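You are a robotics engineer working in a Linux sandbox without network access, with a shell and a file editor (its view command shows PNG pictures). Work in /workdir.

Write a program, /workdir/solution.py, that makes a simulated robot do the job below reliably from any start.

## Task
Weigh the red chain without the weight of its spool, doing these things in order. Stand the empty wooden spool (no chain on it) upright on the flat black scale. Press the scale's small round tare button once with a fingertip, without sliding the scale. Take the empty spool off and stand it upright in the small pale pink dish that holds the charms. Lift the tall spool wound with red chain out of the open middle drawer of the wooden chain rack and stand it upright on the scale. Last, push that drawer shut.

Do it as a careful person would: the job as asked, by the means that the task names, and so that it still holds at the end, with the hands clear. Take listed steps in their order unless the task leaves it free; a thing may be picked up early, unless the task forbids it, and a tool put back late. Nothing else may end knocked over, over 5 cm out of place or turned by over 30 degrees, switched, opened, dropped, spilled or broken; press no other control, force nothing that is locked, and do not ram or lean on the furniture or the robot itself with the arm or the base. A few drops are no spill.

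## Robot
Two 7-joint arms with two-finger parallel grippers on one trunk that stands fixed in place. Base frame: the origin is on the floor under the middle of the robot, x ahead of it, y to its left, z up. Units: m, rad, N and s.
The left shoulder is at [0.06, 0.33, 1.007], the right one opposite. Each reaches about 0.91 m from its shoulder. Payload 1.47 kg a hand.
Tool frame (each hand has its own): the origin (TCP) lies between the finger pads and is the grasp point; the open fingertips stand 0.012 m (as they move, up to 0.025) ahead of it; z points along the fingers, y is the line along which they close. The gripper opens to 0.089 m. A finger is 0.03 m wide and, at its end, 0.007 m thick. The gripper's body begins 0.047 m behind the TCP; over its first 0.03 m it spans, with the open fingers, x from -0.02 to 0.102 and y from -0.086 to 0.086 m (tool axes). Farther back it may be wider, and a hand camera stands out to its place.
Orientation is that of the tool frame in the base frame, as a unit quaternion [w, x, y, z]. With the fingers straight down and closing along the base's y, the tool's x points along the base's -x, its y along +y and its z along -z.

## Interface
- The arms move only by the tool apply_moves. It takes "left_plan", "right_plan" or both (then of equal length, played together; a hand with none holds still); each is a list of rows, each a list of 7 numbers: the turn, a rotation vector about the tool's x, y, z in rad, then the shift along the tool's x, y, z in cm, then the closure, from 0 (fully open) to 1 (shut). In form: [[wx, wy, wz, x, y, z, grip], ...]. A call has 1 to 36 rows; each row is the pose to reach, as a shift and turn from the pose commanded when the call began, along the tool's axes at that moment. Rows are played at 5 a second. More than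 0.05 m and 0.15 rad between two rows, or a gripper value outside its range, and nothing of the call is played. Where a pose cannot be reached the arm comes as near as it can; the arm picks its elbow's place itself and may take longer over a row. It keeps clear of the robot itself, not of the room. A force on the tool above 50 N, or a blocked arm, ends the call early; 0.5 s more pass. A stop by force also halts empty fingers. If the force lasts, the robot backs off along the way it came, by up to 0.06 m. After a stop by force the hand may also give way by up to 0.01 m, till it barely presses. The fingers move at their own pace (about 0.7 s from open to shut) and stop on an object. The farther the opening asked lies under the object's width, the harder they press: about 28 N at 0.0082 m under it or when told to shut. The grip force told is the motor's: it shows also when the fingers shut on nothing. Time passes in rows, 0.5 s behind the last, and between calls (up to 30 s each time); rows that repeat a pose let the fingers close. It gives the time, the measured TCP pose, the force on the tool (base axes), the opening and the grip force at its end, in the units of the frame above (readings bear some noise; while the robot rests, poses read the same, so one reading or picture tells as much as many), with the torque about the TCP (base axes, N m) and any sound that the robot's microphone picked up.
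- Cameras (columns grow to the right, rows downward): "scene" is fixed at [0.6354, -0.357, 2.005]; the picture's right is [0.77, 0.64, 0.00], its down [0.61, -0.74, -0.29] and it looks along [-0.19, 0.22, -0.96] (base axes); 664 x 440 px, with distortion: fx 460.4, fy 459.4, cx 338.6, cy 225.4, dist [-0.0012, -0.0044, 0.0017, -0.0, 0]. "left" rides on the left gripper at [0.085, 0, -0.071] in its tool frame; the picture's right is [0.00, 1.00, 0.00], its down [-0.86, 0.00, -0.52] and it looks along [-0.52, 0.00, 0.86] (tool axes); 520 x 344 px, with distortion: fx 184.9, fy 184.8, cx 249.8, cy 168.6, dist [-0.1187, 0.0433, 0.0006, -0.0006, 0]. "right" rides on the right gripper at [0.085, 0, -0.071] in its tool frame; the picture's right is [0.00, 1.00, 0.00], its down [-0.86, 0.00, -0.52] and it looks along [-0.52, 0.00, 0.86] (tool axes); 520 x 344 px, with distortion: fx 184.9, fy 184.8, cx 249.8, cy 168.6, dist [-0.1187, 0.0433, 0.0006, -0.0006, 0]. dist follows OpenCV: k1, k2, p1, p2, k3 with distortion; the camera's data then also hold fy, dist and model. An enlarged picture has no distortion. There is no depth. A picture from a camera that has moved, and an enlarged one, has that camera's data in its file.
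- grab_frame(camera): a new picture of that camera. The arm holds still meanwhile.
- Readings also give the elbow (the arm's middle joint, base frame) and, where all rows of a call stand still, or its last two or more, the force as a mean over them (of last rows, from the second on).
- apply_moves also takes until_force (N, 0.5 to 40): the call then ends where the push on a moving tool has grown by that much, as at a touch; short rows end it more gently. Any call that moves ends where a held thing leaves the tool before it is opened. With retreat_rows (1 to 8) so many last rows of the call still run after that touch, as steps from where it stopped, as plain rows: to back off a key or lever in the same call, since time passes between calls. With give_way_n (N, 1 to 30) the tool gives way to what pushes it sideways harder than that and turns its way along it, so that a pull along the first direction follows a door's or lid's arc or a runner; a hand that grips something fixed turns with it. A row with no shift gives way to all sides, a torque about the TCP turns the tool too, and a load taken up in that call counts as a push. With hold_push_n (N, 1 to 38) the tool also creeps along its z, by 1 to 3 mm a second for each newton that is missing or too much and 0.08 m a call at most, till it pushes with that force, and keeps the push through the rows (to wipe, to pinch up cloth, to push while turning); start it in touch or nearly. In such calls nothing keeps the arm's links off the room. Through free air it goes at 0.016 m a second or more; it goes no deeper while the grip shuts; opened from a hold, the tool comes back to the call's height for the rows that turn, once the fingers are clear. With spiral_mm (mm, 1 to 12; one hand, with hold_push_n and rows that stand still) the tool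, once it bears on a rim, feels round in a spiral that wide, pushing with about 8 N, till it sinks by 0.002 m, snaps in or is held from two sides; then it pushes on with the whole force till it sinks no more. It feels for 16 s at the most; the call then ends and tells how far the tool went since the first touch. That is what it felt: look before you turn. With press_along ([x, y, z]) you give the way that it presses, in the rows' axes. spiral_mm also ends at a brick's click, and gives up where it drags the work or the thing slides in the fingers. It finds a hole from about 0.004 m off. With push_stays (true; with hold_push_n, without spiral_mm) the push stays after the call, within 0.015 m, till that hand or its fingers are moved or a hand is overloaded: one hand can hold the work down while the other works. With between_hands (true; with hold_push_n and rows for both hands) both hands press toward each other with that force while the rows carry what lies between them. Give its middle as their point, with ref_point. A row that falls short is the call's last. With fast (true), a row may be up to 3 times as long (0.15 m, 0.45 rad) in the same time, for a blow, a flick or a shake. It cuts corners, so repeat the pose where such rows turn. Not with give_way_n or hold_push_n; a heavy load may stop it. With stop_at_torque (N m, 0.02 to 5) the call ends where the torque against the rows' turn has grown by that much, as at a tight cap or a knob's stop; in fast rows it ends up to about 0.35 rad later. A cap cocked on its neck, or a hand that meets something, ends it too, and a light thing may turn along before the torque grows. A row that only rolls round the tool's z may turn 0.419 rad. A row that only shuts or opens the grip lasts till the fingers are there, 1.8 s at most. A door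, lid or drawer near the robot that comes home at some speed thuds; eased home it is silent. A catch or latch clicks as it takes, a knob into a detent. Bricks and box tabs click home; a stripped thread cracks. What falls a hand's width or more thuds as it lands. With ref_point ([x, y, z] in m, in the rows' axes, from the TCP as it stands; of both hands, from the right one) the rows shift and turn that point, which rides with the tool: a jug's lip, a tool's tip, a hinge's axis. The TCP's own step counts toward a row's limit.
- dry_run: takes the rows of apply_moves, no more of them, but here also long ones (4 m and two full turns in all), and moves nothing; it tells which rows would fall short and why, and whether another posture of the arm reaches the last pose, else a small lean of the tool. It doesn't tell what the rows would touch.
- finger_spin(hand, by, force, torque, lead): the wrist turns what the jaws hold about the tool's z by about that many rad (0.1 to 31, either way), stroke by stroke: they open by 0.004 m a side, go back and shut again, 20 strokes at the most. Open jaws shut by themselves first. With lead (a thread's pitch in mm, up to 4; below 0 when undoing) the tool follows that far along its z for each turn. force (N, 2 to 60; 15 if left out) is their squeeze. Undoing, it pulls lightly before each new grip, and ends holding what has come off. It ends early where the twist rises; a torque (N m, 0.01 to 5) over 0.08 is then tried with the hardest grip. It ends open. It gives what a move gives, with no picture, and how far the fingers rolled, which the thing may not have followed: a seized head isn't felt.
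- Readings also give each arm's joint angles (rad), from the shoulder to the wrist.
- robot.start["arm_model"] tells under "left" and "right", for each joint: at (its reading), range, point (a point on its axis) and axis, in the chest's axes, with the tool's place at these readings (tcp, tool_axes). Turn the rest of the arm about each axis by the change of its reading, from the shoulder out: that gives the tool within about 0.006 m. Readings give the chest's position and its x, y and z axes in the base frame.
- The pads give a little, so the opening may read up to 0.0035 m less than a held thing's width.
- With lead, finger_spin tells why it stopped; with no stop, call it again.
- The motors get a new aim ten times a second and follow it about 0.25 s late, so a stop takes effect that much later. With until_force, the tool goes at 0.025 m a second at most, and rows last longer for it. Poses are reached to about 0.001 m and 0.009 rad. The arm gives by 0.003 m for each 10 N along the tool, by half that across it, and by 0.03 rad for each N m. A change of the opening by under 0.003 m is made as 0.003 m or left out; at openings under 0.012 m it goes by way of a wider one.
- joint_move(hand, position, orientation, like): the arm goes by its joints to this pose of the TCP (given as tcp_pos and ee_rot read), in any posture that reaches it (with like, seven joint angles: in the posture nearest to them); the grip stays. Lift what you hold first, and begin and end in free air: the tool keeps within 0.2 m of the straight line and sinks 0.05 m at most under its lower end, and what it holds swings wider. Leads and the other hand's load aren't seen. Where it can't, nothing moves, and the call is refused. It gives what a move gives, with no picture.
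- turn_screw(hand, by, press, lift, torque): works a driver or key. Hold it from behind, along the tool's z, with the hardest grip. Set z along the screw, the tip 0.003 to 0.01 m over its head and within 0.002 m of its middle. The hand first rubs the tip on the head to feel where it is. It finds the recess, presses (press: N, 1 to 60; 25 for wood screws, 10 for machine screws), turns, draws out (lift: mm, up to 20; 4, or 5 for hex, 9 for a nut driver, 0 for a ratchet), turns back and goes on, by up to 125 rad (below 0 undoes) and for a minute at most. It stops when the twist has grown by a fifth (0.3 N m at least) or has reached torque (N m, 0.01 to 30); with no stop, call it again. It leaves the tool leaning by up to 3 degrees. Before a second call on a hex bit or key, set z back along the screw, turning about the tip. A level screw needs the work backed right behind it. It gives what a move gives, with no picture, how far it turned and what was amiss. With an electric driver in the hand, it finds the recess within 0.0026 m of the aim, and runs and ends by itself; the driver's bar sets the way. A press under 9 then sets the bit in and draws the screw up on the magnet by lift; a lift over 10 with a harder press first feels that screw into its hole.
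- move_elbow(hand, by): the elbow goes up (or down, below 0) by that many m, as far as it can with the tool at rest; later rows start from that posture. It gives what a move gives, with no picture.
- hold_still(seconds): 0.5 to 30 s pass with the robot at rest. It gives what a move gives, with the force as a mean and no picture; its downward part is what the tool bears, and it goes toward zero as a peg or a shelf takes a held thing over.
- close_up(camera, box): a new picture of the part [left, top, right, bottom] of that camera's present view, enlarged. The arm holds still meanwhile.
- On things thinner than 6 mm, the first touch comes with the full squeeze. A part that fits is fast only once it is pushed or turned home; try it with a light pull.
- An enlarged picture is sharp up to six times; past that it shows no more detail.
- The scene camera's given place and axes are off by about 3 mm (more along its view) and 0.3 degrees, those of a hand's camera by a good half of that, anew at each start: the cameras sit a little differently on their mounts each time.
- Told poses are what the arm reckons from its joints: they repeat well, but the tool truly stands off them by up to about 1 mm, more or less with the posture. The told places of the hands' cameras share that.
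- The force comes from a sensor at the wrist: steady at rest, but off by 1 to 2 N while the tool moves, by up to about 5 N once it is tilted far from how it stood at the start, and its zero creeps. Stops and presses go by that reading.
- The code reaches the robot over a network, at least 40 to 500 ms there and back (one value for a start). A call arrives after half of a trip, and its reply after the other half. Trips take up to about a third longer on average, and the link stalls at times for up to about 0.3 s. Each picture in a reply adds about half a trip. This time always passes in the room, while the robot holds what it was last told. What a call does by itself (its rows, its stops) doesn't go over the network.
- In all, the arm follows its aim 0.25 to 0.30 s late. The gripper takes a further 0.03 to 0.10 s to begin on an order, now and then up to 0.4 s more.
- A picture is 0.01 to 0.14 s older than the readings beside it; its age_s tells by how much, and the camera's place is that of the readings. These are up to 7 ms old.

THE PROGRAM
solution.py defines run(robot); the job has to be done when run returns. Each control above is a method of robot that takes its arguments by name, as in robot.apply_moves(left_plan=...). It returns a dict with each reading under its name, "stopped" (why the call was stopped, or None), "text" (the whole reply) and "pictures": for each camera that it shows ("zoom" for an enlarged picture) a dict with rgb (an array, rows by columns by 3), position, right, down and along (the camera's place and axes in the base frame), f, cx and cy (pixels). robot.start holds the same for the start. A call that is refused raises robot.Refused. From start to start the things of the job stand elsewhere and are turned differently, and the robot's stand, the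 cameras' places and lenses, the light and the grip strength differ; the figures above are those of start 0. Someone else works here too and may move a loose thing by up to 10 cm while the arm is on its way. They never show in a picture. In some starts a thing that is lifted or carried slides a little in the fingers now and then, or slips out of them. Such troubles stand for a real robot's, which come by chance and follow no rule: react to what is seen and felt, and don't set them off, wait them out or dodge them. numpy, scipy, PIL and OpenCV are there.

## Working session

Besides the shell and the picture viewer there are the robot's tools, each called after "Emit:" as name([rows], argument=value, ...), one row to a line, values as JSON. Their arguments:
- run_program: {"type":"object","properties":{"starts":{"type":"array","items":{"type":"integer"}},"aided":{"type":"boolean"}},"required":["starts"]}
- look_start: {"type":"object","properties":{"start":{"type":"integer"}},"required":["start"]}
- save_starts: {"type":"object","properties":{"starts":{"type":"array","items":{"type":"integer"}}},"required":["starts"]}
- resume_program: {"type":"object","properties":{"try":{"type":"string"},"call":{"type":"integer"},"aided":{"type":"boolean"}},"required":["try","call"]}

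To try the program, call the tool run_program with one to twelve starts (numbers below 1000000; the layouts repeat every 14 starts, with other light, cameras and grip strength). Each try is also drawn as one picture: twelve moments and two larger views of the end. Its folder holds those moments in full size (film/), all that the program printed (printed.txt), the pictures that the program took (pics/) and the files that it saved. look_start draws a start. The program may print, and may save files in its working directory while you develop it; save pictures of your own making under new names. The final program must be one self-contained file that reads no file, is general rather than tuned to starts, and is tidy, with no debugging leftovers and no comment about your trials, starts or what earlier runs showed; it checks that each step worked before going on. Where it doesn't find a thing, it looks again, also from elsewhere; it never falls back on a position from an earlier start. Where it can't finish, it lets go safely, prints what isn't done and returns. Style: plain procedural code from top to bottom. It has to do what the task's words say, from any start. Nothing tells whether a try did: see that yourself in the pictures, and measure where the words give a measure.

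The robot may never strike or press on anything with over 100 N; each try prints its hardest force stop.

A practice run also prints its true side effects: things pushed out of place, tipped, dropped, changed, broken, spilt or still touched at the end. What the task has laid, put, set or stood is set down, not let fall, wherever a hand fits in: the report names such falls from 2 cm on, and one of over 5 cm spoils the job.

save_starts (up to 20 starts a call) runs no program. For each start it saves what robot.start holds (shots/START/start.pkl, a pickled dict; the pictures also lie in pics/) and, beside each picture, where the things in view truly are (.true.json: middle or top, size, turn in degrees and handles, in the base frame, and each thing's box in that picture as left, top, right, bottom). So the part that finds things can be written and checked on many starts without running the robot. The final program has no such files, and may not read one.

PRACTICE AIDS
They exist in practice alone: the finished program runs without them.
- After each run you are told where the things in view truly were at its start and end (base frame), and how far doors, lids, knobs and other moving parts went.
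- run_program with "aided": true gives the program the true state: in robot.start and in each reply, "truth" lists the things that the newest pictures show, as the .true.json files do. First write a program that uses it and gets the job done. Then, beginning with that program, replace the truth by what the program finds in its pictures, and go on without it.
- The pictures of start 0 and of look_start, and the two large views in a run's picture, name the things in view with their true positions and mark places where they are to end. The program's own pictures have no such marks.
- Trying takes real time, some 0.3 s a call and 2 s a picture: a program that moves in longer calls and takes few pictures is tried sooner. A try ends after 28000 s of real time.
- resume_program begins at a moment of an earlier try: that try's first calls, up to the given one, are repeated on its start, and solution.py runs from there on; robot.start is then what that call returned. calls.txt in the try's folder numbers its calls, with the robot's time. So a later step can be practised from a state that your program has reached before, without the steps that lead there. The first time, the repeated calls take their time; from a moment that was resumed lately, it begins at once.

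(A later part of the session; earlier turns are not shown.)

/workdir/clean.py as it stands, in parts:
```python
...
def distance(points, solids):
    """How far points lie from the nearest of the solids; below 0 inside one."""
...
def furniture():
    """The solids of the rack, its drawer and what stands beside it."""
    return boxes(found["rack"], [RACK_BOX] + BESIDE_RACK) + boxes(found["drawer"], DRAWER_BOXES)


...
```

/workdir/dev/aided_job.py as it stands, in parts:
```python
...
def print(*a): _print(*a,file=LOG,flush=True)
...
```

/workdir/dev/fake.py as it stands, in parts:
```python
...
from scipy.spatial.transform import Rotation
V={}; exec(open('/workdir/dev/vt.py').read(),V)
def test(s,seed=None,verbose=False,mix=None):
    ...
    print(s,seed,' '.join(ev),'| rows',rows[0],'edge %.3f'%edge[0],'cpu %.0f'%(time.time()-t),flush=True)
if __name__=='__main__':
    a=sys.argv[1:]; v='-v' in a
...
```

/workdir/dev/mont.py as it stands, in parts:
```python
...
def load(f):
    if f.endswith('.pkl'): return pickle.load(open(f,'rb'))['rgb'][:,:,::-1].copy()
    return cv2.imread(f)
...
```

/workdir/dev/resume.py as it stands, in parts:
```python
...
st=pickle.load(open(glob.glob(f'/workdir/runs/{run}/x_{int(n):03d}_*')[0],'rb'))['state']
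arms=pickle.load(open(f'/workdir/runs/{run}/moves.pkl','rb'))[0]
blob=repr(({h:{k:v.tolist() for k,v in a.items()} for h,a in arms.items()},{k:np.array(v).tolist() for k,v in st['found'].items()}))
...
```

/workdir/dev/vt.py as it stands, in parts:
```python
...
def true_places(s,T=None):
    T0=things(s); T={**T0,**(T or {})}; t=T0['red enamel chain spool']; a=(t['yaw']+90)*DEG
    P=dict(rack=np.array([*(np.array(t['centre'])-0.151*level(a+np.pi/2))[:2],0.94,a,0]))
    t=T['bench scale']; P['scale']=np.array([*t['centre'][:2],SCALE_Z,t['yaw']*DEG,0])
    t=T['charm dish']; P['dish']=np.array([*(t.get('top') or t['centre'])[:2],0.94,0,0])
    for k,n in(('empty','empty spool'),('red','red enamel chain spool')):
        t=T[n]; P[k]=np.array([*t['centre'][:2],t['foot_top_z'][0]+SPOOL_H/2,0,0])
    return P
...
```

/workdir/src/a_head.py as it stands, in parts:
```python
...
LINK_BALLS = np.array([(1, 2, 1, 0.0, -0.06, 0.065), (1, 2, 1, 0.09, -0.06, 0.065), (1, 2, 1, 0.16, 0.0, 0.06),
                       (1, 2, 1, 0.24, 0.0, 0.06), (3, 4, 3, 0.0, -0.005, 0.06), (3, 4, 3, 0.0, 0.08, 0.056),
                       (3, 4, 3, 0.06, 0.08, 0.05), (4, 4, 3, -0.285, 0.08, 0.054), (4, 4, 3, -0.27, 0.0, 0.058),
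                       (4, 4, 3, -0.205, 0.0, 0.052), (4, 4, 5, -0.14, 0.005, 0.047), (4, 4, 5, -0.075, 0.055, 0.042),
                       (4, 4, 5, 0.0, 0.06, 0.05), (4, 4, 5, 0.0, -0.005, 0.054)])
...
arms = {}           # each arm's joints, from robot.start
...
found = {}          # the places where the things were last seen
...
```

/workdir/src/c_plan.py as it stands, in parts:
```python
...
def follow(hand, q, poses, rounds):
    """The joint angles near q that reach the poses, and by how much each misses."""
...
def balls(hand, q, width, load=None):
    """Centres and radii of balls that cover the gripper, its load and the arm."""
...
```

```bash
cd /workdir && cat runs/038_start303/log.txt | cut -c1-190 | head -150; cat dev/vt.py | head -40
```

```text
  2    0.0       fit scene 1 rack 0.79 0.46 0.31
  2    0.0 sight_rack [] [0.489 0.353 0.94  0.787 0.   ] 1.2s
  3    0.0       fit scene 2 scale 0.93 0.92 0.62
  3    0.0 SEE scene scale True pics 2-2 [0.684 0.296 0.958 0.343 0.   ]   err [-6.  0.  9.] tilt 0 age 0
  4    0.0       fit scene 3 dish 0.75 0.55 0.55
  4    0.0 SEE scene dish True pics 3-3 [ 0.808 -0.074  0.94   0.     0.   ]   err [-6. -1. -4.] tilt None age 0
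  6    0.0       fit scene 5 face 0.95 0.33
  6    0.0       fit scene 5 profile 0.29 0.28
  6    0.0 SEE scene empty True pics 4-5 [ 0.648 -0.042  0.961  0.     0.   ]   err [-6.  2. -1.] tilt 0 age 0
  6    0.0 plan_grip ['empty', 'scale'] ('left', array([ 0.649, -0.043,  0.982, -1.349,  0.873]), 0.048, np.float64(2.42)) 1.1s
  6    0.0 plan_route ['right'] True 0.5s
  7    7.3    move r 11 [ 0.365 -0.281  1.298  1.868  0.225] miss 1.1 F [0.  0.1 0.1] w 0.0888   
  8   10.1    move r 11 [ 0.256 -0.385  1.318  0.576  0.304] miss 1.6 F [-0.1  0.5 -0.1] w 0.0888   
  9   13.0    move r 11 [ 0.281 -0.486  1.247 -0.612  0.179] miss 1.5 F [-0.2  0.2 -0.1] w 0.0888   
 10   14.6 plan_route ['left'] True 0.9s
 11   18.6    move l 14 [ 0.31   0.15   1.312 -1.818  0.58 ] miss 0.9 F [-0.3 -0.1 -0.2] w 0.0481   
 12   22.1    move l 14 [ 0.642 -0.013  1.042 -1.348  0.873] miss 1.1 F [-0.6  0.1 -0.1] w 0.0481   
 14   22.1       fit left 7 face 0.93 0.93
 14   22.1       fit left 7 profile 0.21 0.17
 15   22.1 SEE left empty True pics 6-8 [ 0.651 -0.046  0.961  0.     0.   ] shift 4  err [-3. -2. -1.] tilt 0 age 22
 15   22.1 plan_grip ['empty', 'scale'] ('left', array([ 0.651, -0.046,  0.982, -1.351,  0.873]), 0.048, np.float64(1.96)) 0.6s
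 17   22.1       fit left 10 face 0.93 0.92
 17   22.1       fit left 10 profile 0.20 0.19
 17   22.1 SEE left empty True pics 9-10 [ 0.651 -0.046  0.961  0.     0.   ] shift 0  err [-3. -2. -1.] tilt 0 age 22
 17   22.1 plan_grip ['empty', 'scale'] ('left', array([ 0.651, -0.046,  0.982, -1.351,  0.873]), 0.048, np.float64(1.96)) 0.6s
 18   27.4    move l 7 [ 0.652 -0.047  1.005 -1.346  0.873] miss 1.9 F [-0.5  0.3  0.1] w 0.0481   
 19   29.8    move l 9 [ 0.651 -0.046  0.982 -1.357  0.876] miss 2.2 F [-0.6  0.2  0.2] w 0.0481   
 22   35.6 DROP 0.04570709278296964 [ 0.651 -0.046  1.029 -1.356  0.874]
 23   37.5 SLIPPED [ 0.651 -0.046  1.029 -1.356  0.874] None
 24   38.5    move l 2 [ 0.651 -0.046  1.029 -1.348  0.87 ] miss 1.4 F [-0.6  0.1  0.1] w 0.0   
 27   41.1       fit scene 12 face 0.28 0.23 0.23
 27   41.1       fit scene 12 profile 0.45 0.44 0.40
 28   41.1       fit scene 13 face 0.61 0.41
 28   41.1       fit scene 13 profile 0.24 0.24
 29   41.1       fit scene 14 face 0.27 0.17
 29   41.1       fit scene 14 profile 0.36 0.30
 30   41.1       fit scene 15 face 0.23 0.16
 30   41.1       fit scene 15 profile 0.40 0.33
 31   41.1       fit scene 16 face 0.20 0.19
 31   41.1       fit scene 16 profile 0.39 0.32
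 32   41.1       fit scene 17 face 0.15 0.12
 32   41.1       fit scene 17 profile 0.26 0.25
 33   41.1       fit scene 18 face 0.26 0.22
 33   41.1       fit scene 18 profile 0.34 0.34
 33   41.1 SEE scene empty False pics 11-18 [ 0.651 -0.046  0.961  0.     0.   ] shift 0 unsure err [ 20. -31.   7.] tilt 90 age 41
 33   41.1 plan_route ['left'] True 0.4s
 34   47.2    move l 16 [ 0.346  0.332  1.28  -0.916  0.89 ] miss 1.8 F [-0.7  0.   0. ] w 0.0   
 35   50.9    move l 15 [0.281 0.485 1.247 0.612 0.44 ] miss 1.0 F [-0.1 -0.1  0.7] w 0.0   
 37   50.9       fit scene 20 face 0.31 0.25 0.24
 37   50.9       fit scene 20 profile 0.76 0.44 0.41
 38   50.9       fit scene 21 face 0.26 0.23
 38   50.9       fit scene 21 profile 0.89 0.89
 38   50.9 SEE scene empty True pics 19-21 [ 0.626 -0.012  0.954  2.204  1.584] shift 42 unsure err [-5.  3.  0.] tilt 90 age 51
 38   50.9 plan_grip ['empty', 'scale'] ('left', array([ 0.612,  0.007,  0.972,  2.204, -0.349]), 0.039, np.float64(2.74)) 1.5s
 39   54.5 plan_route ['left'] True 1.9s
 40   58.9    move l 15 [ 0.418  0.354  1.316  1.845 -0.205] miss 1.6 F [-0.4 -0.2  0.2] w 0.0389   
 41   62.6    move l 15 [ 0.628 -0.02   1.035  2.198 -0.349] miss 4.5 F [-0.6 -0.3  0.5] w 0.0389   
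 43   62.6       fit left 23 face 0.23 0.18
 43   62.6       fit left 23 profile 0.76 0.71
 44   62.6 likeness [] 0.8326557 0.0s
 44   62.6 SEE left empty True pics 22-24 [ 0.631 -0.015  0.952  2.209  1.542] shift 6  err [-0.  0. -2.] tilt 90 age 63
 44   62.6 plan_grip ['empty', 'scale'] ('left', array([ 0.616,  0.005,  0.97 ,  2.209, -0.436]), 0.039, np.float64(2.38)) 1.3s
 44   62.6 plan_route ['left'] True 0.5s
 45   66.2    move l 4 [ 0.634 -0.018  1.03   2.208 -0.437] miss 1.2 F [-0.6 -0.1  0.5] w 0.0389   
 47   66.2       fit left 26 face 0.24 0.23
 47   66.2       fit left 26 profile 0.73 0.58
 47   66.2 SEE left empty True pics 25-26 [ 0.63  -0.015  0.954  2.2    1.572] shift 0  err [-1.  0. -0.] tilt 90 age 66
 47   66.2 plan_grip ['empty', 'scale'] ('left', array([ 0.615,  0.006,  0.972,  2.2  , -0.524]), 0.039, np.float64(2.47)) 2.5s
 48   70.6    move l 7 [ 0.616  0.005  0.993  2.207 -0.528] miss 2.5 F [-0.6 -0.2  0.3] w 0.0389   
 49   73.0    move l 9 [ 0.616  0.007  0.972  2.197 -0.523] miss 1.5 F [-0.5 -0.3  0.5] w 0.0389   
 51   76.9    move l 8 [ 0.615  0.005  1.018  2.199 -0.525] miss 1.2 F [-0.5 -0.1  0.2] w 0.0273   
 51   76.9 pick ['empty', 'scale'] True 26.7s
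 51   76.9 plan_rest ['scale'] ('left', array([0.669, 0.298, 1.005, 1.02 , 1.047]), True, np.float64(1.61)) 0.1s
 51   76.9 plan_route ['left'] True 0.9s
 52   81.0    move l 12 [0.66  0.144 1.038 1.441 0.405] miss 1.9 F [ 0.4 -0.2  0.3] w 0.0273   
 53   83.8    move l 11 [0.644 0.26  1.035 1.026 1.05 ] miss 2.0 F [-0.2  0.   0.7] w 0.0273   
 54   83.8       fit left 27 scale 0.82 0.55 0.43
 54   83.8 SEE left scale True pics 27-27 [0.69  0.295 0.958 0.336 0.   ] shift 6  err [ 0. -1.  9.] tilt 0 age 84
 54   83.8    in hand off [ 0.2  2.2 -1.7] tilt 2 age 84
 54   83.8 plan_rest ['scale'] ('left', array([0.675, 0.297, 1.005, 1.019, 1.047]), True, np.float64(1.6)) 0.0s
 54   83.8 plan_route ['left'] True 1.2s
 55   86.7    move l 4 [0.651 0.259 1.034 1.018 1.048] miss 0.7 F [-0.5  0.   0.6] w 0.0273   
 56   86.7       fit left 28 scale 0.80 0.52 0.43
 56   86.7 SEE left scale True pics 28-28 [0.69  0.295 0.958 0.336 0.   ] shift 0  err [ 0. -1.  9.] tilt 0 age 87
 56   86.7    in hand off [ 0.1  2.3 -1.6] tilt 2 age 87
 56   86.7 plan_rest ['scale'] ('left', array([0.675, 0.297, 1.005, 1.019, 1.047]), True, np.float64(1.6)) 0.0s
 57   88.8    move l 5 [0.675 0.297 1.034 1.018 1.048] miss 0.8 F [-0.4 -0.1  0.9] w 0.0273   
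 58   90.6    move l 6 [0.675 0.297 1.018 1.018 1.048] miss 0.9 F [-0.3  0.1  0.7] w 0.0273   
 59   94.0    move l 24 [0.675 0.297 1.008 1.017 1.041] miss 13.5 F [0.1 0.1 1.6] w 0.0273 stopped in row 14 (left hand): the force  
 61   97.9    move l 9 [0.659 0.272 1.065 1.019 1.051] miss 1.3 F [-0.3  0.1  0.7] w 0.0389   
 62   97.9       fit left 29 scale 0.74 0.52 0.49
 62   97.9 SEE left scale True pics 29-29 [0.69  0.296 0.958 0.332 0.   ] shift 1  err [0. 0. 9.] tilt 0 age 98
 64   97.9       fit left 31 face 0.94 0.28
 64   97.9       fit left 31 profile 0.31 0.31
 64   97.9 SEE left empty True pics 30-31 [0.683 0.313 0.979 0.    0.   ] shift 2  err [-0. -2. -1.] tilt 0 age 98
import pickle,json,time,glob,sys,os
for f in('a_head','b_geom','c_plan','d_move','e_see','f_find','g_job'): exec(open(f'/workdir/src/{f}.py').read())
np.set_printoptions(precision=3,suppress=True,linewidth=200)
def things(s):
    T={}
    for c in ['scene','left','right']:
        for t in json.load(open(f'/workdir/shots/{s%14}/pics/000_{c}.true.json'))['things']: T.setdefault(t['name'],t)
    return T
def true_places(s,T=None):
    T0=things(s); T={**T0,**(T or {})}; t=T0['red enamel chain spool']; a=(t['yaw']+90)*DEG
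    P=dict(rack=np.array([*(np.array(t['centre'])-0.151*level(a+np.pi/2))[:2],0.94,a,0]))
    t=T['bench scale']; P['scale']=np.array([*t['centre'][:2],SCALE_Z,t['yaw']*DEG,0])
    t=T['charm dish']; P['dish']=np.array([*(t.get('top') or t['centre'])[:2],0.94,0,0])
    for k,n in(('empty','empty spool'),('red','red enamel chain spool')):
        t=T[n]; P[k]=np.array([*t['centre'][:2],t['foot_top_z'][0]+SPOOL_H/2,0,0])
    return P
def start_pic(s,cam='scene'):
    st=pickle.load(open(f'/workdir/shots/{s}/start.pkl','rb')); note(st)
    return prepared(st['pictures'][cam],cam,0.8)
def run_pic(f):
    p=pickle.load(open(f,'rb')); now.update(p['state'])
    cam='scene' if p['position'][2]>1.7 else min(HANDS,key=lambda h:np.linalg.norm(np.array(now[h+'_tcp_pos'])-p['position']))
    held.clear()
    if 'held' in p['state']: held.update(p['state']['held'])
    elif cam!='scene' and 0.02<now[cam+'_width']<0.03:
        ax=UP@hand_frame(cam)[1]; held.update(hand=cam,axis=ax,middle=FLANGE_AT-ax*SPOOL_H/2)
    s=int(f.split('start')[1].split('/')[0])
    return prepared(p,cam,0.8 if 'dist' in p else 1.5),true_places(s,{t['name']:t for t in p['state'].get('truth',[])})
def draw(p,items,k=1):
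    im=cv2.resize((p['rgb'][:,:,::-1]*(0.6+0.4*p['edges'][0][...,2:])).astype(np.uint8),None,fx=k,fy=k,interpolation=cv2.INTER_CUBIC)
    for shape,place in items:
        uv=project(p,spread_out(p,shape,np.array(place),OUTLINES[shape].reshape(-1,3))).reshape(-1,2,2)
        for a,b in uv:
            if np.abs([a,b]).max()<3000: cv2.line(im,tuple(((a+.5)*k*16-8).astype(int).tolist()),tuple(((b+.5)*k*16-8).astype(int).tolist()),(0,255,0),1,cv2.LINE_AA,4)
    return im
def err(a,b): d=a-b; return np.round([d[0]*1000,d[1]*1000,d[2]*1000,wrap(d[3])/DEG],1)
sys.path.insert(0,'/workdir/dev'); from mont import mont
```

```bash
cd /workdir/tmp && export OMP_NUM_THREADS=1 && (python3 ../dev/fake.py 0 1 2 3 4 5 6 > f1.txt 2>&1 &) ; OMP_NUM_THREADS=1 python3 ../dev/fake.py 7 8 9 10 11 12 13 > f2.txt 2>&1; sleep 15; cat f1.txt f2.txt
```

```text
0 None r:e48>Us r:e48>Ud E l:r39>Ub r:r48>Us Done. | rows 636 edge 0.035 cpu 20
1 None r:e48>Us r:e48>Ud E l:r39>Ub E r:r48>Us E E Done. | rows 690 edge 0.032 cpu 21
2 None E r:e48>Us r:e48>Ud E l:r39>Us E Done. | rows 517 edge 0.026 cpu 12
3 None l:e48>Us E E r:e48>Ud l:r39>Us Done. | rows 552 edge 0.030 cpu 14
4 None l:e48>Us l:e48>Ud l:r39>Us E Done. | rows 562 edge 0.022 cpu 12
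5 None r:e48>Us r:e48>Ud l:r39>Ub r:r48>Us Done. | rows 625 edge 0.060 cpu 18
6 None l:e48>Us E r:e48>Ud l:r39>Us Done. | rows 555 edge 0.070 cpu 11
7 None l:e48>Us l:e48>Ud l:r39>Us E E E Done. | rows 562 edge 0.071 cpu 13
8 None l:e48>Us l:e48>Ud l:r39>Us Done. | rows 496 edge 0.035 cpu 11
9 None l:e48>Us l:e48>Ud l:r39>Us E Done. | rows 521 edge 0.063 cpu 12
10 None l:e48>Us l:e48>Ud l:r39>Us Done. | rows 504 edge 0.051 cpu 11
11 None r:e48>Us r:e48>Ud r:r39>Us E E Done. | rows 539 edge 0.071 cpu 13
12 None E l:e48>Us l:e48>Ud l:r39>Ub l:r48>Us Done. | rows 654 edge 0.042 cpu 22
13 None r:e48>Us r:e48>Ud E E l:r39>Ub E r:r48>Us Done. | rows 654 edge 0.044 cpu 15
```

```bash
cd /workdir/tmp && export OMP_NUM_THREADS=1 && cat > replay.py <<'EOF'
# smallest room of the link balls from the furniture along logged moves
import sys
exec(open('/workdir/dev/vt.py').read())
def rep(run,show=0.02):
    s=int(run.split('start')[1])
    a,M=pickle.load(open(f'/workdir/runs/{run}/moves.pkl','rb')); arms.update(a)
    P=true_places(s); found.update(rack=P['rack'],drawer=P['rack'])
    out=[]
    for k,(hand,q0,poses,q1,dt,st,o) in enumerate(M):
        q=np.array([q0]); qs=[]
        for p in poses:
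            q,_=follow(hand,q,p[None],4); qs.append(q[0])
        qs=np.array(qs); 
        # blend toward the true end posture
        if not st: qs=qs+np.linspace(0,1,len(qs))[:,None]*(np.array(q1)-qs[-1])
        else: qs=np.array([q0,q1])
        c,r=balls(hand,qs,0.03); n=len(LINK_BALLS)
        f=(distance(c,furniture())-r)[:,-n:]
        i,j=np.unravel_index(f.argmin(),f.shape)
        if f.min()<show: out.append((k,hand,round(f.min(),3),'ball',j,'row',i,np.round(poses[-1],2)))
    return out
if __name__=='__main__':
  for run in sys.argv[1:]:
    for x in rep(run): print(run,*x)
EOF
python3 replay.py 038_start303 $(cd ../runs; ls -d 037_* 038_* | grep -v 303)
```

```text
038_start303 8 left 0.013 ball 12 row 4 [ 0.35  0.33  1.28 -0.92  0.89]
038_start303 16 left -0.023 ball 6 row 5 [0.66 0.14 1.04 1.44 0.41]
038_start303 17 left 0.014 ball 6 row 0 [0.65 0.26 1.03 1.02 1.05]
037_start240 37 left 0.018 ball 12 row 11 [ 0.65 -0.13  1.04 -0.66  0.52]
037_start240 38 left 0.013 ball 12 row 3 [ 0.68 -0.16  1.04 -0.66  0.52]
037_start240 39 left 0.001 ball 12 row 4 [ 0.68 -0.16  1.02 -0.66  0.52]
037_start240 40 left -0.005 ball 12 row 1 [ 0.68 -0.16  1.   -0.66  0.52]
037_start240 41 left -0.001 ball 12 row 0 [ 0.66 -0.14  1.07 -0.66  0.52]
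037_start241 39 left 0.015 ball 12 row 1 [ 0.6   0.04  1.   -0.49  0.35]
037_start242 11 left 0.015 ball 12 row 6 [0.56 0.3  1.03 0.69 0.87]
037_start243 34 left 0.019 ball 12 row 3 [ 0.69 -0.05  1.04 -0.17  0.52]
037_start243 35 left 0.018 ball 11 row 3 [ 0.73 -0.05  1.04 -0.17  0.52]
037_start243 36 left 0.005 ball 11 row 5 [ 0.73 -0.05  1.02 -0.17  0.52]
037_start243 37 left -0.002 ball 11 row 1 [ 0.73 -0.05  1.   -0.17  0.52]
037_start243 38 left 0.003 ball 11 row 0 [ 0.7  -0.05  1.07 -0.17  0.52]
037_start244 36 left -0.014 ball 12 row 13 [ 0.74  0.13  1.04 -0.28  0.52]
037_start244 37 left -0.014 ball 12 row 0 [ 0.78  0.12  1.04 -0.28  0.52]
037_start244 38 left -0.015 ball 12 row 4 [ 0.78  0.12  1.02 -0.28  0.52]
037_start244 39 left -0.018 ball 12 row 1 [ 0.78  0.12  1.   -0.28  0.52]
037_start244 40 left -0.016 ball 12 row 0 [ 0.75  0.13  1.07 -0.28  0.52]
037_start245 14 left 0.017 ball 11 row 9 [ 0.69  0.02  1.   -0.46  0.44]
037_start245 15 left 0.011 ball 11 row 15 [ 0.69  0.02  1.   -0.47  0.44]
037_start245 16 left 0.017 ball 12 row 1 [ 0.67  0.03  1.05 -0.46  0.44]
037_start245 35 left 0.012 ball 12 row 13 [0.71 0.09 1.04 0.02 0.52]
037_start245 36 left 0.011 ball 12 row 0 [0.75 0.09 1.04 0.02 0.52]
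037_start245 37 left 0.003 ball 12 row 4 [0.75 0.09 1.02 0.02 0.52]
037_start245 38 left -0.005 ball 12 row 1 [0.75 0.09 1.   0.02 0.52]
037_start245 39 left -0.003 ball 12 row 0 [0.72 0.09 1.07 0.02 0.52]
037_start246 10 left -0.014 ball 12 row 18 [0.57 0.35 1.03 0.79 0.7 ]
037_start246 39 left 0.013 ball 12 row 1 [0.6  0.39 1.   0.8  0.35]
037_start247 10 left 0.001 ball 12 row 5 [0.66 0.22 1.15 0.34 0.9 ]
037_start248 10 left 0.002 ball 12 row 14 [0.65 0.29 1.03 1.04 0.7 ]
037_start250 40 left 0.013 ball 12 row 8 [0.63 0.12 1.   0.34 0.35]
037_start250 41 left 0.005 ball 12 row 1 [0.63 0.12 0.98 0.34 0.35]
037_start250 42 left 0.01 ball 12 row 0 [0.61 0.11 1.05 0.34 0.35]
```

```bash
cd /workdir; for s in 0 5; do for d in runs/037_* runs/031_* runs/030_*; do n=${d##*start}; if [ $((n%14)) = $s ]; then echo $d; grep -E "plan_grip \['red|plan_rest \['scale" $d/log.txt | cut -c1-170 | tail -6; fi; done; done 2>/dev/null | head -50
```

```text
runs/030_start224
 25   52.0 plan_rest ['scale'] ('right', array([ 0.688, -0.164,  1.   , -0.091,  0.524]), True, np.float64(1.61)) 0.1s
 68  131.8 plan_grip ['red', 'scale'] ('left', array([0.597, 0.153, 1.131, 0.003, 0.349]), 0.039, np.float64(0.83)) 0.1s
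 72  137.2 plan_grip ['red', 'scale'] ('left', array([0.597, 0.154, 1.131, 0.003, 0.349]), 0.039, np.float64(0.83)) 0.1s
 78  158.8 plan_rest ['scale'] ('left', array([ 0.654, -0.162,  1.011, -0.342,  0.524]), True, np.float64(4.24)) 0.1s
 80  163.4 plan_rest ['scale'] ('left', array([ 0.652, -0.159,  1.011, -0.34 ,  0.524]), True, np.float64(4.17)) 0.0s
 81  163.4 plan_rest ['scale'] ('left', array([ 0.652, -0.159,  1.011, -0.34 ,  0.524]), True, np.float64(4.18)) 0.0s
runs/037_start243
 24   40.5 plan_rest ['scale'] ('right', array([ 0.767, -0.05 ,  1.001,  0.725,  0.698]), True, np.float64(1.63)) 0.1s
 65  112.1 plan_grip ['red', 'scale'] ('left', array([0.596, 0.251, 1.131, 0.007, 0.349]), 0.039, np.float64(0.73)) 0.2s
 69  116.4 plan_grip ['red', 'scale'] ('left', array([0.595, 0.251, 1.131, 0.007, 0.349]), 0.039, np.float64(0.74)) 0.1s
 75  136.5 plan_rest ['scale'] ('left', array([ 0.734, -0.051,  1.012, -0.164,  0.524]), True, np.float64(4.38)) 0.0s
 78  143.8 plan_rest ['scale'] ('left', array([ 0.73 , -0.054,  1.012, -0.17 ,  0.524]), True, np.float64(4.18)) 0.1s
 80  146.5 plan_rest ['scale'] ('left', array([ 0.73 , -0.054,  1.012, -0.17 ,  0.524]), True, np.float64(4.18)) 0.1s
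```

```bash
cd /workdir; ls runs/037_start244/film runs/037_start246/film; sed -n '/plan_grip \[.red/,$p' runs/037_start244/log.txt | cut -c1-150 | grep -v fit | head -40; cat tmp/ov.py
```

```text
runs/037_start244/film:
00_0s.png
01_3s.png
02_15s.png
03_38s.png
04_60s.png
05_77s.png
06_110s.png
07_133s.png
08_164s.png
09_194s.png
10_205s.png
11_208s.png

runs/037_start246/film:
00_0s.png
01_4s.png
02_17s.png
03_34s.png
04_59s.png
05_76s.png
06_103s.png
07_129s.png
08_166s.png
09_196s.png
10_208s.png
11_212s.png
 70  138.0 plan_grip ['red', 'scale'] ('left', array([0.649, 0.402, 1.131, 0.   , 0.349]), 0.039, np.float64(0.78)) 0.1s
 71  140.8 plan_route ['left'] True 0.5s
 72  142.8    move l 4 [0.53  0.402 1.253 0.001 0.73 ] miss 1.5 F [-0.6 -0.4 -0.2] w 0.0393   
 74  142.8 SEE left red True pics 28-29 [0.647 0.403 1.102 0.    0.   ] shift 0  
 74  142.8 plan_grip ['red', 'scale'] ('left', array([0.649, 0.403, 1.131, 0.   , 0.349]), 0.039, np.float64(0.78)) 0.2s
 76  153.0    move l 21 [ 0.649  0.402  1.154 -0.002  0.352] miss 1.8 F [-0.4 -0.1  0.1] w 0.0393   
 77  155.5    move l 9 [ 0.649  0.402  1.131 -0.004  0.352] miss 1.6 F [-0.5 -0.2  0.1] w 0.0393   
 79  158.7    move l 5 [0.649 0.403 1.153 0.006 0.342] miss 2.7 F [-0.4 -0.4 -0.2] w 0.0268   
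 80  163.7    move l 21 [ 0.642  0.166  1.208 -0.001  0.557] miss 1.3 F [-0.6 -0.5 -0.2] w 0.0268   
 80  163.7 pick ['red', 'scale'] True 24.5s
 80  163.7 plan_rest ['scale'] ('left', array([ 0.779,  0.123,  1.011, -0.281,  0.524]), True, np.float64(2.17)) 0.1s
 80  163.7 plan_route ['left'] True 1.4s
 81  168.4    move l 14 [ 0.736  0.135  1.04  -0.284  0.529] miss 1.6 F [-0.6 -0.3 -0.3] w 0.0268   
 82  168.4 SEE left scale True pics 31-31 [0.766 0.113 0.958 5.22  0.   ] shift 1  
 82  168.4 plan_rest ['scale'] ('left', array([ 0.779,  0.123,  1.011, -0.281,  0.524]), True, np.float64(2.17)) 0.1s
 83  170.6    move l 5 [ 0.779  0.123  1.039 -0.283  0.527] miss 1.6 F [-0.4 -0.2 -0.1] w 0.0268   
 84  172.5    move l 6 [ 0.779  0.122  1.023 -0.274  0.519] miss 2.4 F [-0.7 -0.3  0. ] w 0.0268   
 85  176.5    move l 24 [ 0.777  0.121  1.012 -0.285  0.522] miss 11.8 F [ 0.3 -0.5  1.9] w 0.0268 stopped in row 17 (left hand): the force  
 87  180.5    move l 9 [ 0.75   0.132  1.071 -0.281  0.522] miss 1.8 F [-0.4 -0.2 -0.1] w 0.0396   
 88  180.5 SEE left scale True pics 32-32 [0.766 0.112 0.958 5.218 0.   ] shift 1  
 90  180.5 SEE left red True pics 33-34 [0.782 0.119 0.979 0.    0.   ] shift 2  
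 90  180.5 plan_push [] ('left', [array([0.496, 0.269, 1.146, 0.347, 0.785]), array([0.651, 0.269, 1.146, 0.347, 0.785]), array([0.686, 0.269, 1.146, 
 91  183.4 plan_route ['left'] True 0.4s
 92  187.0    move l 12 [0.495 0.27  1.145 0.349 0.785] miss 1.3 F [-0.3 -0.8 -0.1] w 0.0   
 93  194.1    move l 21 [0.651 0.269 1.146 0.347 0.785] miss 0.8 F [-2.4 -1.6 -0.1] w 0.0   
 94  197.3    move l 19 [0.668 0.269 1.145 0.352 0.779] miss 18.9 F [-2.5 -0.6  0.7] w 0.0 stopped in row 13 (left hand): the force CLICK 
 95  201.2    move l 16 [0.496 0.27  1.145 0.344 0.79 ] miss 2.3 F [ 0.1 -0.5 -0.1] w 0.0   
 95  201.2 plan_route ['left'] True 0.5s
 96  204.7    move l 11 [0.281 0.484 1.248 0.61  0.181] miss 2.2 F [-0.1  0.   0.1] w 0.0   
 97  204.7 SEE scene dish True pics 35-35 [ 0.832 -0.125  0.94   0.     0.   ] shift 5  
 99  204.7 SEE scene empty True pics 36-37 [ 0.835 -0.123  0.967  0.     0.   ] shift 3  
100  204.7 SEE scene scale True pics 38-38 [0.764 0.113 0.958 5.223 0.   ] shift 3  
102  204.7 SEE scene red True pics 39-40 [0.782 0.121 0.979 0.    0.   ] shift 2  
102  204.7 END {'rack': array([ 0.647,  0.251,  0.94 , -0.002,  0.   ]), 'drawer': array([ 0.772,  0.251,  0.94 , -0.002,  0.   ]), 'scale': array([0.
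import glob,pickle,numpy as np,cv2,sys
g={}; exec(open('/workdir/clean.py').read(),g)
def ov(f,extra=None):
    p=pickle.load(open(f,'rb')); s=p['state']; arms,_=pickle.load(open(f.rsplit('/',1)[0]+'/moves.pkl','rb')); g['arms'].update(arms)
    im=cv2.resize(np.ascontiguousarray(p['rgb'][:,:,::-1]).astype(np.uint8),None,fx=1.5,fy=1.5); im=(255*(im/255.)**1.5).astype(np.uint8)
    for h in('left','right'):
        q=np.array([s[h+'_joint angles']]); c,r=g['balls'](h,q,0.04); _,_,P,A=g['forward'](h,q)
        for cc,rr in zip(c[0,22:],r[22:]):
            px=g['project'](p,cc)*1.5; d=(cc-p['position'])@np.array(p['along']); cv2.circle(im,tuple(int(v) for v in px),int(1.5*rr*p['f']/d),(0,0,255),1,cv2.LINE_AA)
        for k,col in((1,(255,0,0)),(3,(0,160,0)),(5,(255,0,255))):
            a,b=(tuple(int(v) for v in g['project'](p,x)*1.5) for x in(P[0,k],P[0,k]+0.1*A[0,k])); cv2.arrowedLine(im,a,b,col,2)
    return im
fs=[glob.glob('/workdir/runs/%s/x_%03d_scene.pkl'%(a.split(':')[0],int(a.split(':')[1])))[0] for a in sys.argv[1:]]
ims=[ov(f)[140:,100:850] for f in fs]
cv2.imwrite('/workdir/tmp/a.png',np.vstack([np.hstack(ims[i:i+2]) for i in range(0,len(ims),2)]))
```

```bash
cd /workdir; sed -n '80,90p' runs/037_start244/calls.txt | cut -c1-140; cat > solution.py <<'EOF'
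import pickle
def run(robot):
    r=robot.grab_frame(camera="scene"); p=dict(r["pictures"]["scene"]); p["state"]={k:v for k,v in r.items() if k!="pictures"}
    pickle.dump(p,open("x_001_scene.pkl","wb"))
    r=robot.close_up(camera="scene",box=[330,40,600,220]); p=dict(r["pictures"]["zoom"]); p["state"]={k:v for k,v in r.items() if k!="pictures"}
    pickle.dump(p,open("x_002_scene.pkl","wb"))
    r=robot.grab_frame(camera="right"); p=dict(r["pictures"]["right"]); p["state"]={k:v for k,v in r.items() if k!="pictures"}
    pickle.dump(p,open("x_003_right.pkl","wb"))
EOF
```

```text
80 168.4 s apply_moves
81 168.6 s grab_frame
82 170.6 s apply_moves
83 172.5 s apply_moves
84 176.5 s apply_moves
85 178.0 s apply_moves
86 180.5 s apply_moves
87 180.7 s grab_frame
88 181.2 s grab_frame
89 181.6 s close_up
90 183.4 s apply_moves
```

Emit:
resume_program(try="037_start244", call=84, aided=true)

```text
start 244: the program ran to its end; ended at 177 s after 3 calls; force stops 0; side effects: middle spool is still touched; middle drawer is still touched; picture: runs/039_start244/film.png
truly, at the start (base frame, m): empty spool middle [0.488, -0.265, 0.962], turned -140.0 degrees; bench scale pan top [0.782, 0.121, 0.958], turned -61.0 degrees; bench scale tare button middle [0.718, 0.022, 0.959], slid to -0.0 (shut 0.0, open 0.002); charm dish top [0.834, -0.125, 0.944], turned 99.0 degrees; red enamel chain spool middle [0.646, 0.402, 1.109], turned -90.0 degrees; middle chain drawer middle [0.621, 0.459, 1.106], slid to 0.125 (shut 0.0, open 0.125); bench scale middle [0.766, 0.112, 0.949], turned -61.0 degrees; green bead chain middle [0.579, 0.355, 1.123]; blue enamel chain middle [0.579, 0.375, 1.124]; red enamel chain middle [0.58, 0.395, 1.125]; rainbow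 enamel chain middle [0.58, 0.415, 1.127]
truly, at the end (base frame, m): empty spool middle [0.836, -0.125, 0.968], turned -107.0 degrees; bench scale pan top [0.782, 0.121, 0.958], turned -61.0 degrees; bench scale tare button middle [0.718, 0.022, 0.959], slid to -0.0 (shut 0.0, open 0.002); charm dish top [0.834, -0.125, 0.944], turned 99.0 degrees; red enamel chain spool middle [0.778, 0.121, 0.989], turned -106.0 degrees; middle chain drawer middle [0.621, 0.459, 1.106], slid to 0.125 (shut 0.0, open 0.125); bench scale middle [0.766, 0.112, 0.949], turned -61.0 degrees; charm dish middle [0.834, -0.125, 0.952], turned 99.0 degrees; pink bead chain spool middle [0.68, 0.347, 1.102], turned -90.0 degrees; silver disc chain spool middle [0.717, 0.405, 0.976], turned -90.0 degrees; rose gold heart chain spool middle [0.804, 0.329, 1.226], turned -90.0 degrees; rose gold paperclip chain spool middle [0.852, 0.345, 1.226], turned -90.0 degrees; green bead chain middle [0.579, 0.355, 1.123]; bottom chain drawer middle [0.717, 0.459, 0.982], slid to 0.0 (shut 0.0, open 0.125); gold paperclip chain spool middle [0.679, 0.454, 1.102], turned -90.0 degrees; spare gold rope chain spool middle [0.85, -0.23, 0.962], turned -90.0 degrees
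truly, parts that move: bench scale tare button slides from 0 (shut) to 2 (open) mm: -0 at the start, -0 to -0 on the way, -0 at the end; middle chain drawer slides from 0 (shut) to 125 (open) mm: 125 at the start, 125 to 125 on the way, 125 at the end; bottom chain drawer slides from 0 (shut) to 125 (open) mm: 0 at the start, 0 to 0 on the way, 0 at the end
```

```bash
cd /workdir/tmp; cp ../runs/037_start244/moves.pkl ../runs/039_start244/; ls ../runs/039_start244 ../runs/039_start244/film; cat > ov2.py <<'EOF'
import glob,pickle,numpy as np,cv2,sys
g={}; exec(open('/workdir/clean.py').read(),g)
def ov(f,k=1.5):
    p=pickle.load(open(f,'rb')); s=p['state']; arms,_=pickle.load(open(f.rsplit('/',1)[0]+'/moves.pkl','rb')); g['arms'].update(arms)
    im=cv2.resize(np.ascontiguousarray(p['rgb'][:,:,::-1]).astype(np.uint8),None,fx=k,fy=k); raw=im.copy()
    for h in('left',):
        q=np.array([s[h+'_joint angles']]); c,r=g['balls'](h,q,0.04)
        for j,(cc,rr) in enumerate(zip(c[0,-14:],r[-14:])):
            px=g['project'](p,cc)*k; d=(cc-p['position'])@np.array(p['along']); cv2.circle(im,tuple(int(v) for v in px),int(k*rr*p['f']/d),(0,0,255),1,cv2.LINE_AA); cv2.putText(im,str(j),tuple(int(v) for v in px),0,0.5,(255,0,0))
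    return np.hstack([raw,im])
cv2.imwrite('/workdir/tmp/a.png',ov('/workdir/runs/%s/x_002_scene.pkl'%sys.argv[1],1.2))
EOF
python3 ov2.py 039_start244
```

```text
../runs/039_start244:
calls.txt
film
film.png
moves.pkl
pics
printed.txt
solution.py
x_001_scene.pkl
x_002_scene.pkl
x_003_right.pkl

../runs/039_start244/film:
00_0s.png
01_12s.png
02_27s.png
03_55s.png
04_65s.png
05_77s.png
06_95s.png
07_110s.png
08_126s.png
09_153s.png
10_173s.png
11_177s.pngTraceback (most recent call last):
  File "/workdir/tmp/ov2.py", line 11, in <module>
    cv2.imwrite('/workdir/tmp/a.png',ov('/workdir/runs/%s/x_002_scene.pkl'%sys.argv[1],1.2))
                                     ~~^^^^^^^^^^^^^^^^^^^^^^^^^^^^^^^^^^^^^^^^^^^^^^^^^^^^
  File "/workdir/tmp/ov2.py", line 7, in ov
    q=np.array([s[h+'_joint angles']]); c,r=g['balls'](h,q,0.04)
                ~^^^^^^^^^^^^^^^^^^^
KeyError: 'left_joint angles'
```

View /workdir/tmp/a.png

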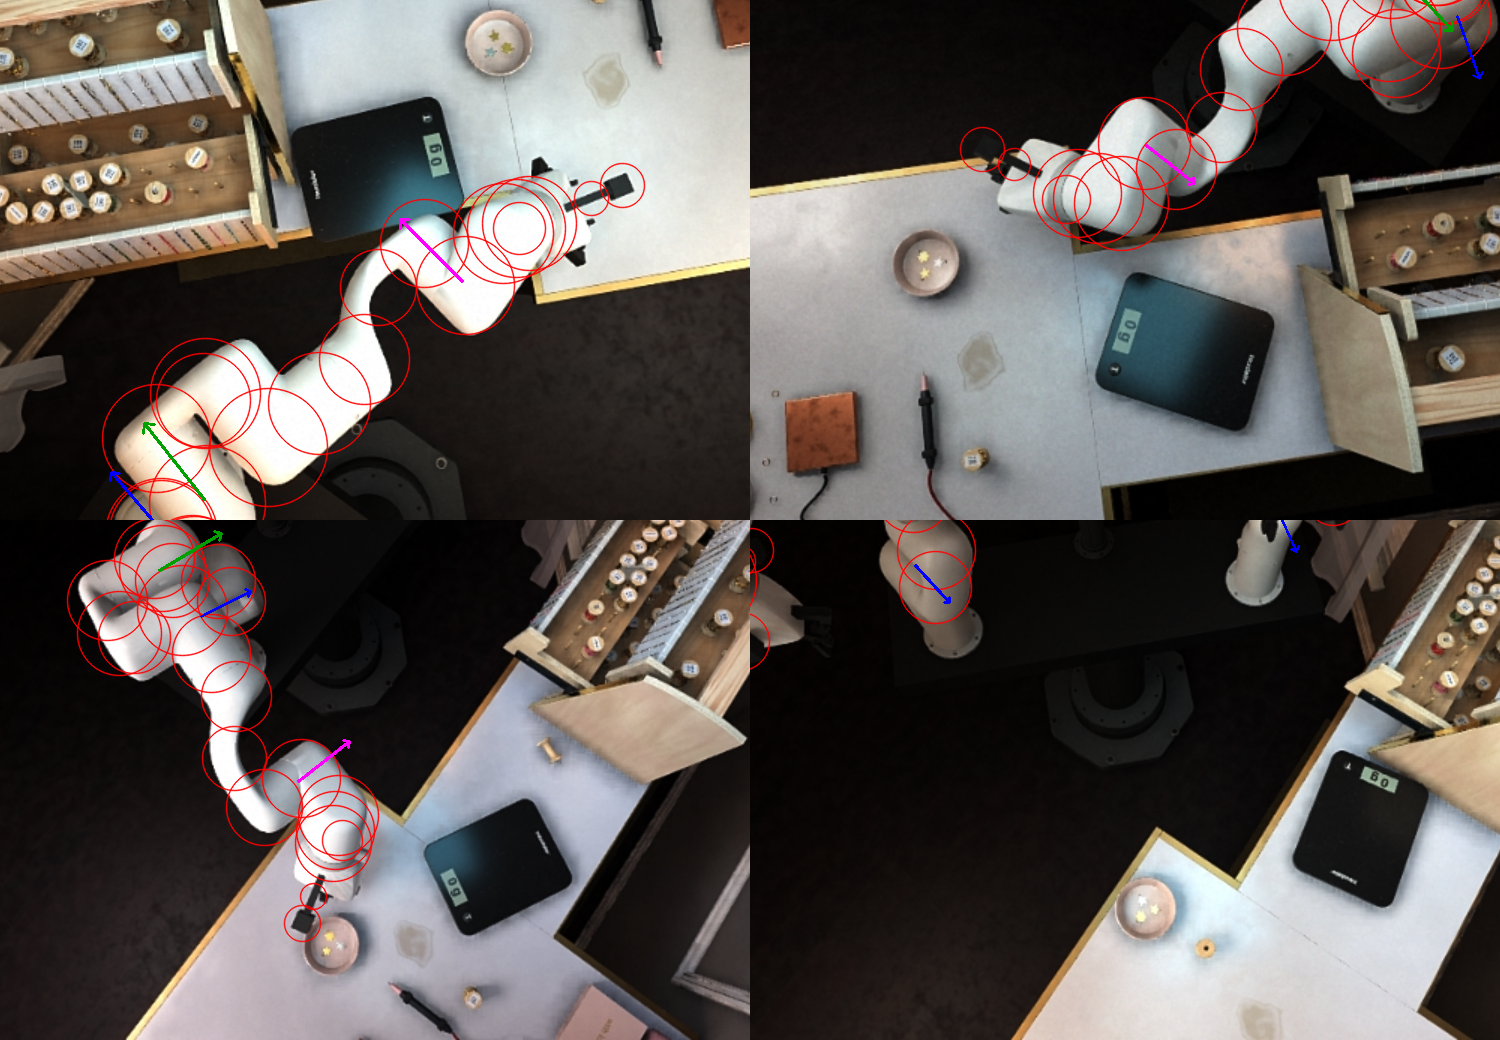

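```bash
cd /workdir; sed -i 's/p\["state"\]={k:v for k,v in r.items() if k!="pictures"}/p["state"]={k:v for k,v in robot.start.items() if k!="pictures"}/' solution.py; grep -n "move l" runs/037_start247/log.txt | tail -14 | cut -c1-130;  grep -n "move l" runs/037_start241/log.txt | tail -12 | cut -c1-130
```

```text
101: 74  136.4    move l 21 [0.385 0.463 1.153 0.791 0.353] miss 1.7 F [-0.1 -0.4 -0.2] w 0.0387   
102: 75  138.9    move l 9 [0.385 0.462 1.132 0.79  0.353] miss 1.2 F [-0.1 -0.5 -0.2] w 0.0387   
103: 77  142.3    move l 5 [0.385 0.462 1.153 0.791 0.345] miss 1.6 F [ 0.  -0.5 -0.5] w 0.0267   
104: 78  147.3    move l 22 [0.553 0.288 1.209 0.789 0.558] miss 1.5 F [ 0.  -0.4 -0.3] w 0.0267   
108: 79  152.2    move l 14 [0.661 0.28  1.039 1.026 0.351] miss 1.4 F [-0.2 -0.3 -0.5] w 0.0267   
112: 81  154.4    move l 5 [0.684 0.316 1.039 1.026 0.351] miss 1.3 F [ 0.  -0.3 -0.4] w 0.0267   
113: 82  156.3    move l 6 [0.684 0.316 1.021 1.026 0.351] miss 1.6 F [ 0.  -0.4 -0.4] w 0.0267   
114: 83  160.1    move l 23 [0.684 0.317 1.01  1.023 0.343] miss 11.3 F [ 0.  -0.5  0.1] w 0.0267 stopped in row 16 (left hand): t
115: 85  164.1    move l 9 [0.667 0.29  1.07  1.024 0.35 ] miss 1.1 F [-0.1 -0.3 -0.4] w 0.0385   
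122: 90  170.1    move l 11 [0.37  0.262 1.14  1.129 1.049] miss 3.0 F [ 0.  -0.6 -0.5] w 0.0   
123: 91  177.2    move l 21 [0.479 0.37  1.138 1.139 1.047] miss 1.5 F [-1.8 -2.4 -0.8] w 0.0   
124: 92  180.4    move l 19 [0.491 0.383 1.139 1.141 1.047] miss 18.4 F [-1.8 -2.3 -0.6] w 0.0 stopped in row 13 (left hand): the 
125: 93  184.3    move l 16 [0.37  0.262 1.138 1.126 1.049] miss 2.8 F [ 0.  -0.6 -0.4] w 0.0   
127: 94  187.6    move l 11 [0.28  0.485 1.246 0.611 0.435] miss 2.0 F [-0.1 -0.5 -0.1] w 0.0   
112: 77  157.8    move l 4 [0.6   0.352 1.152 0.011 0.354] miss 2.5 F [-0.6  0.   0. ] w 0.0269   
113: 78  162.7    move l 21 [0.595 0.115 1.209 0.01  0.555] miss 1.8 F [-1.   0.2  0.4] w 0.0269   
117: 79  167.4    move l 14 [ 0.559  0.063  1.04  -0.491  0.353] miss 1.2 F [ 0.1  0.1 -0.2] w 0.0269   
121: 81  169.6    move l 5 [ 0.598  0.04   1.038 -0.497  0.347] miss 1.7 F [-0.2  0.  -0.1] w 0.0269   
122: 82  171.5    move l 6 [ 0.598  0.04   1.022 -0.491  0.353] miss 1.5 F [-0.1 -0.3 -0.2] w 0.0269   
123: 83  176.0    move l 24 [ 0.598  0.041  1.008 -0.493  0.351] miss 8.8 F [-0.1 -0.2  0.7] w 0.0269 stopped in row 19 (left hand
124: 85  180.1    move l 9 [ 0.571  0.055  1.07  -0.492  0.342] miss 1.6 F [ 0.  -0.2  0.1] w 0.0395   
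131: 90  186.9    move l 14 [0.449 0.217 1.143 0.522 0.871] miss 1.7 F [-0.8  0.5  1.3] w 0.0   
132: 91  194.0    move l 21 [0.604 0.217 1.144 0.528 0.879] miss 1.5 F [-3.4  0.1  3. ] w 0.0   
133: 92  197.0    move l 19 [0.62  0.217 1.143 0.533 0.873] miss 20.0 F [-4.5  1.1  1.8] w 0.0 stopped in row 12 (left hand): the 
134: 93  200.9    move l 16 [0.451 0.217 1.143 0.529 0.873] miss 1.6 F [-1.1  0.4  1.2] w 0.0   
136: 94  204.5    move l 12 [0.282 0.484 1.249 0.607 0.437] miss 2.8 F [-0.2  0.1  0.7] w 0.0   
```

Emit:
resume_program(try="037_start244", call=85, aided=true)

```text
start 244: the program ran to its end; ended at 179 s after 3 calls; force stops 0; side effects: middle drawer is still touched; picture: runs/040_start244/film.png
truly, at the start (base frame, m): empty spool middle [0.488, -0.265, 0.962], turned -140.0 degrees; bench scale pan top [0.782, 0.121, 0.958], turned -61.0 degrees; bench scale tare button middle [0.718, 0.022, 0.959], slid to -0.0 (shut 0.0, open 0.002); charm dish top [0.834, -0.125, 0.944], turned 99.0 degrees; red enamel chain spool middle [0.646, 0.402, 1.109], turned -90.0 degrees; middle chain drawer middle [0.621, 0.459, 1.106], slid to 0.125 (shut 0.0, open 0.125); bench scale middle [0.766, 0.112, 0.949], turned -61.0 degrees; green bead chain middle [0.579, 0.355, 1.123]; blue enamel chain middle [0.579, 0.375, 1.124]; red enamel chain middle [0.58, 0.395, 1.125]; rainbow enamel chain middle [0.58, 0.415, 1.127]
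truly, at the end (base frame, m): empty spool middle [0.836, -0.125, 0.968], turned -107.0 degrees; bench scale pan top [0.782, 0.121, 0.958], turned -61.0 degrees; bench scale tare button middle [0.718, 0.022, 0.959], slid to -0.0 (shut 0.0, open 0.002); charm dish top [0.834, -0.125, 0.944], turned 99.0 degrees; red enamel chain spool middle [0.783, 0.119, 0.987], turned -107.0 degrees; middle chain drawer middle [0.621, 0.459, 1.106], slid to 0.1246 (shut 0.0, open 0.125); bench scale middle [0.766, 0.112, 0.949], turned -61.0 degrees; gold star charm middle [0.832, -0.111, 0.945], turned 99.0 degrees; charm dish middle [0.834, -0.125, 0.952], turned 99.0 degrees; pink bead chain spool middle [0.681, 0.347, 1.102], turned -90.0 degrees; silver star charm middle [0.823, -0.134, 0.945], turned -141.0 degrees; gold flower charm middle [0.847, -0.13, 0.945], turned -21.0 degrees; silver disc chain spool middle [0.717, 0.405, 0.976], turned -90.0 degrees; rose gold heart chain spool middle [0.804, 0.329, 1.226], turned -90.0 degrees; rose gold paperclip chain spool middle [0.852, 0.345, 1.226], turned -90.0 degrees; bottom chain drawer middle [0.717, 0.459, 0.982], slid to 0.0 (shut 0.0, open 0.125)
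truly, parts that move: bench scale tare button slides from 0 (shut) to 2 (open) mm: -0 at the start, -0 to -0 on the way, -0 at the end; middle chain drawer slides from 0 (shut) to 125 (open) mm: 125 at the start, 124.6 to 125 on the way, 124.6 at the end; bottom chain drawer slides from 0 (shut) to 125 (open) mm: 0 at the start, 0 to 0 on the way, 0 at the end
```

```bash
cd /workdir/tmp; cp ../runs/037_start244/moves.pkl ../runs/040_start244/; python3 ov2.py 040_start244
```

```text
(no output)
```

View /workdir/tmp/a.png

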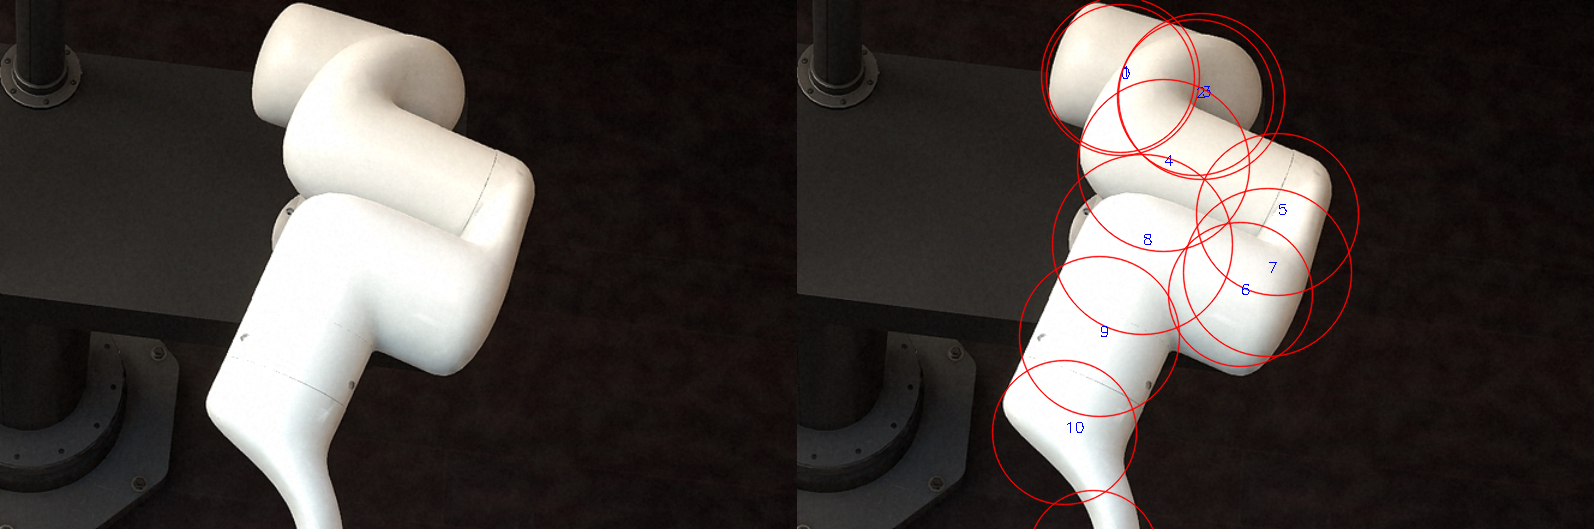

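```bash
cd /workdir/tmp; sed -i 's/x_002_scene/x_001_scene/; s/,1.2))/,2.4)[:, :])/' ov2.py; sed -i 's/return np.hstack(\[raw,im\])/return np.hstack([raw[330:950,700:1400],im[330:950,700:1400]])/' ov2.py; python3 ov2.py 040_start244
```

```text
(no output)
```

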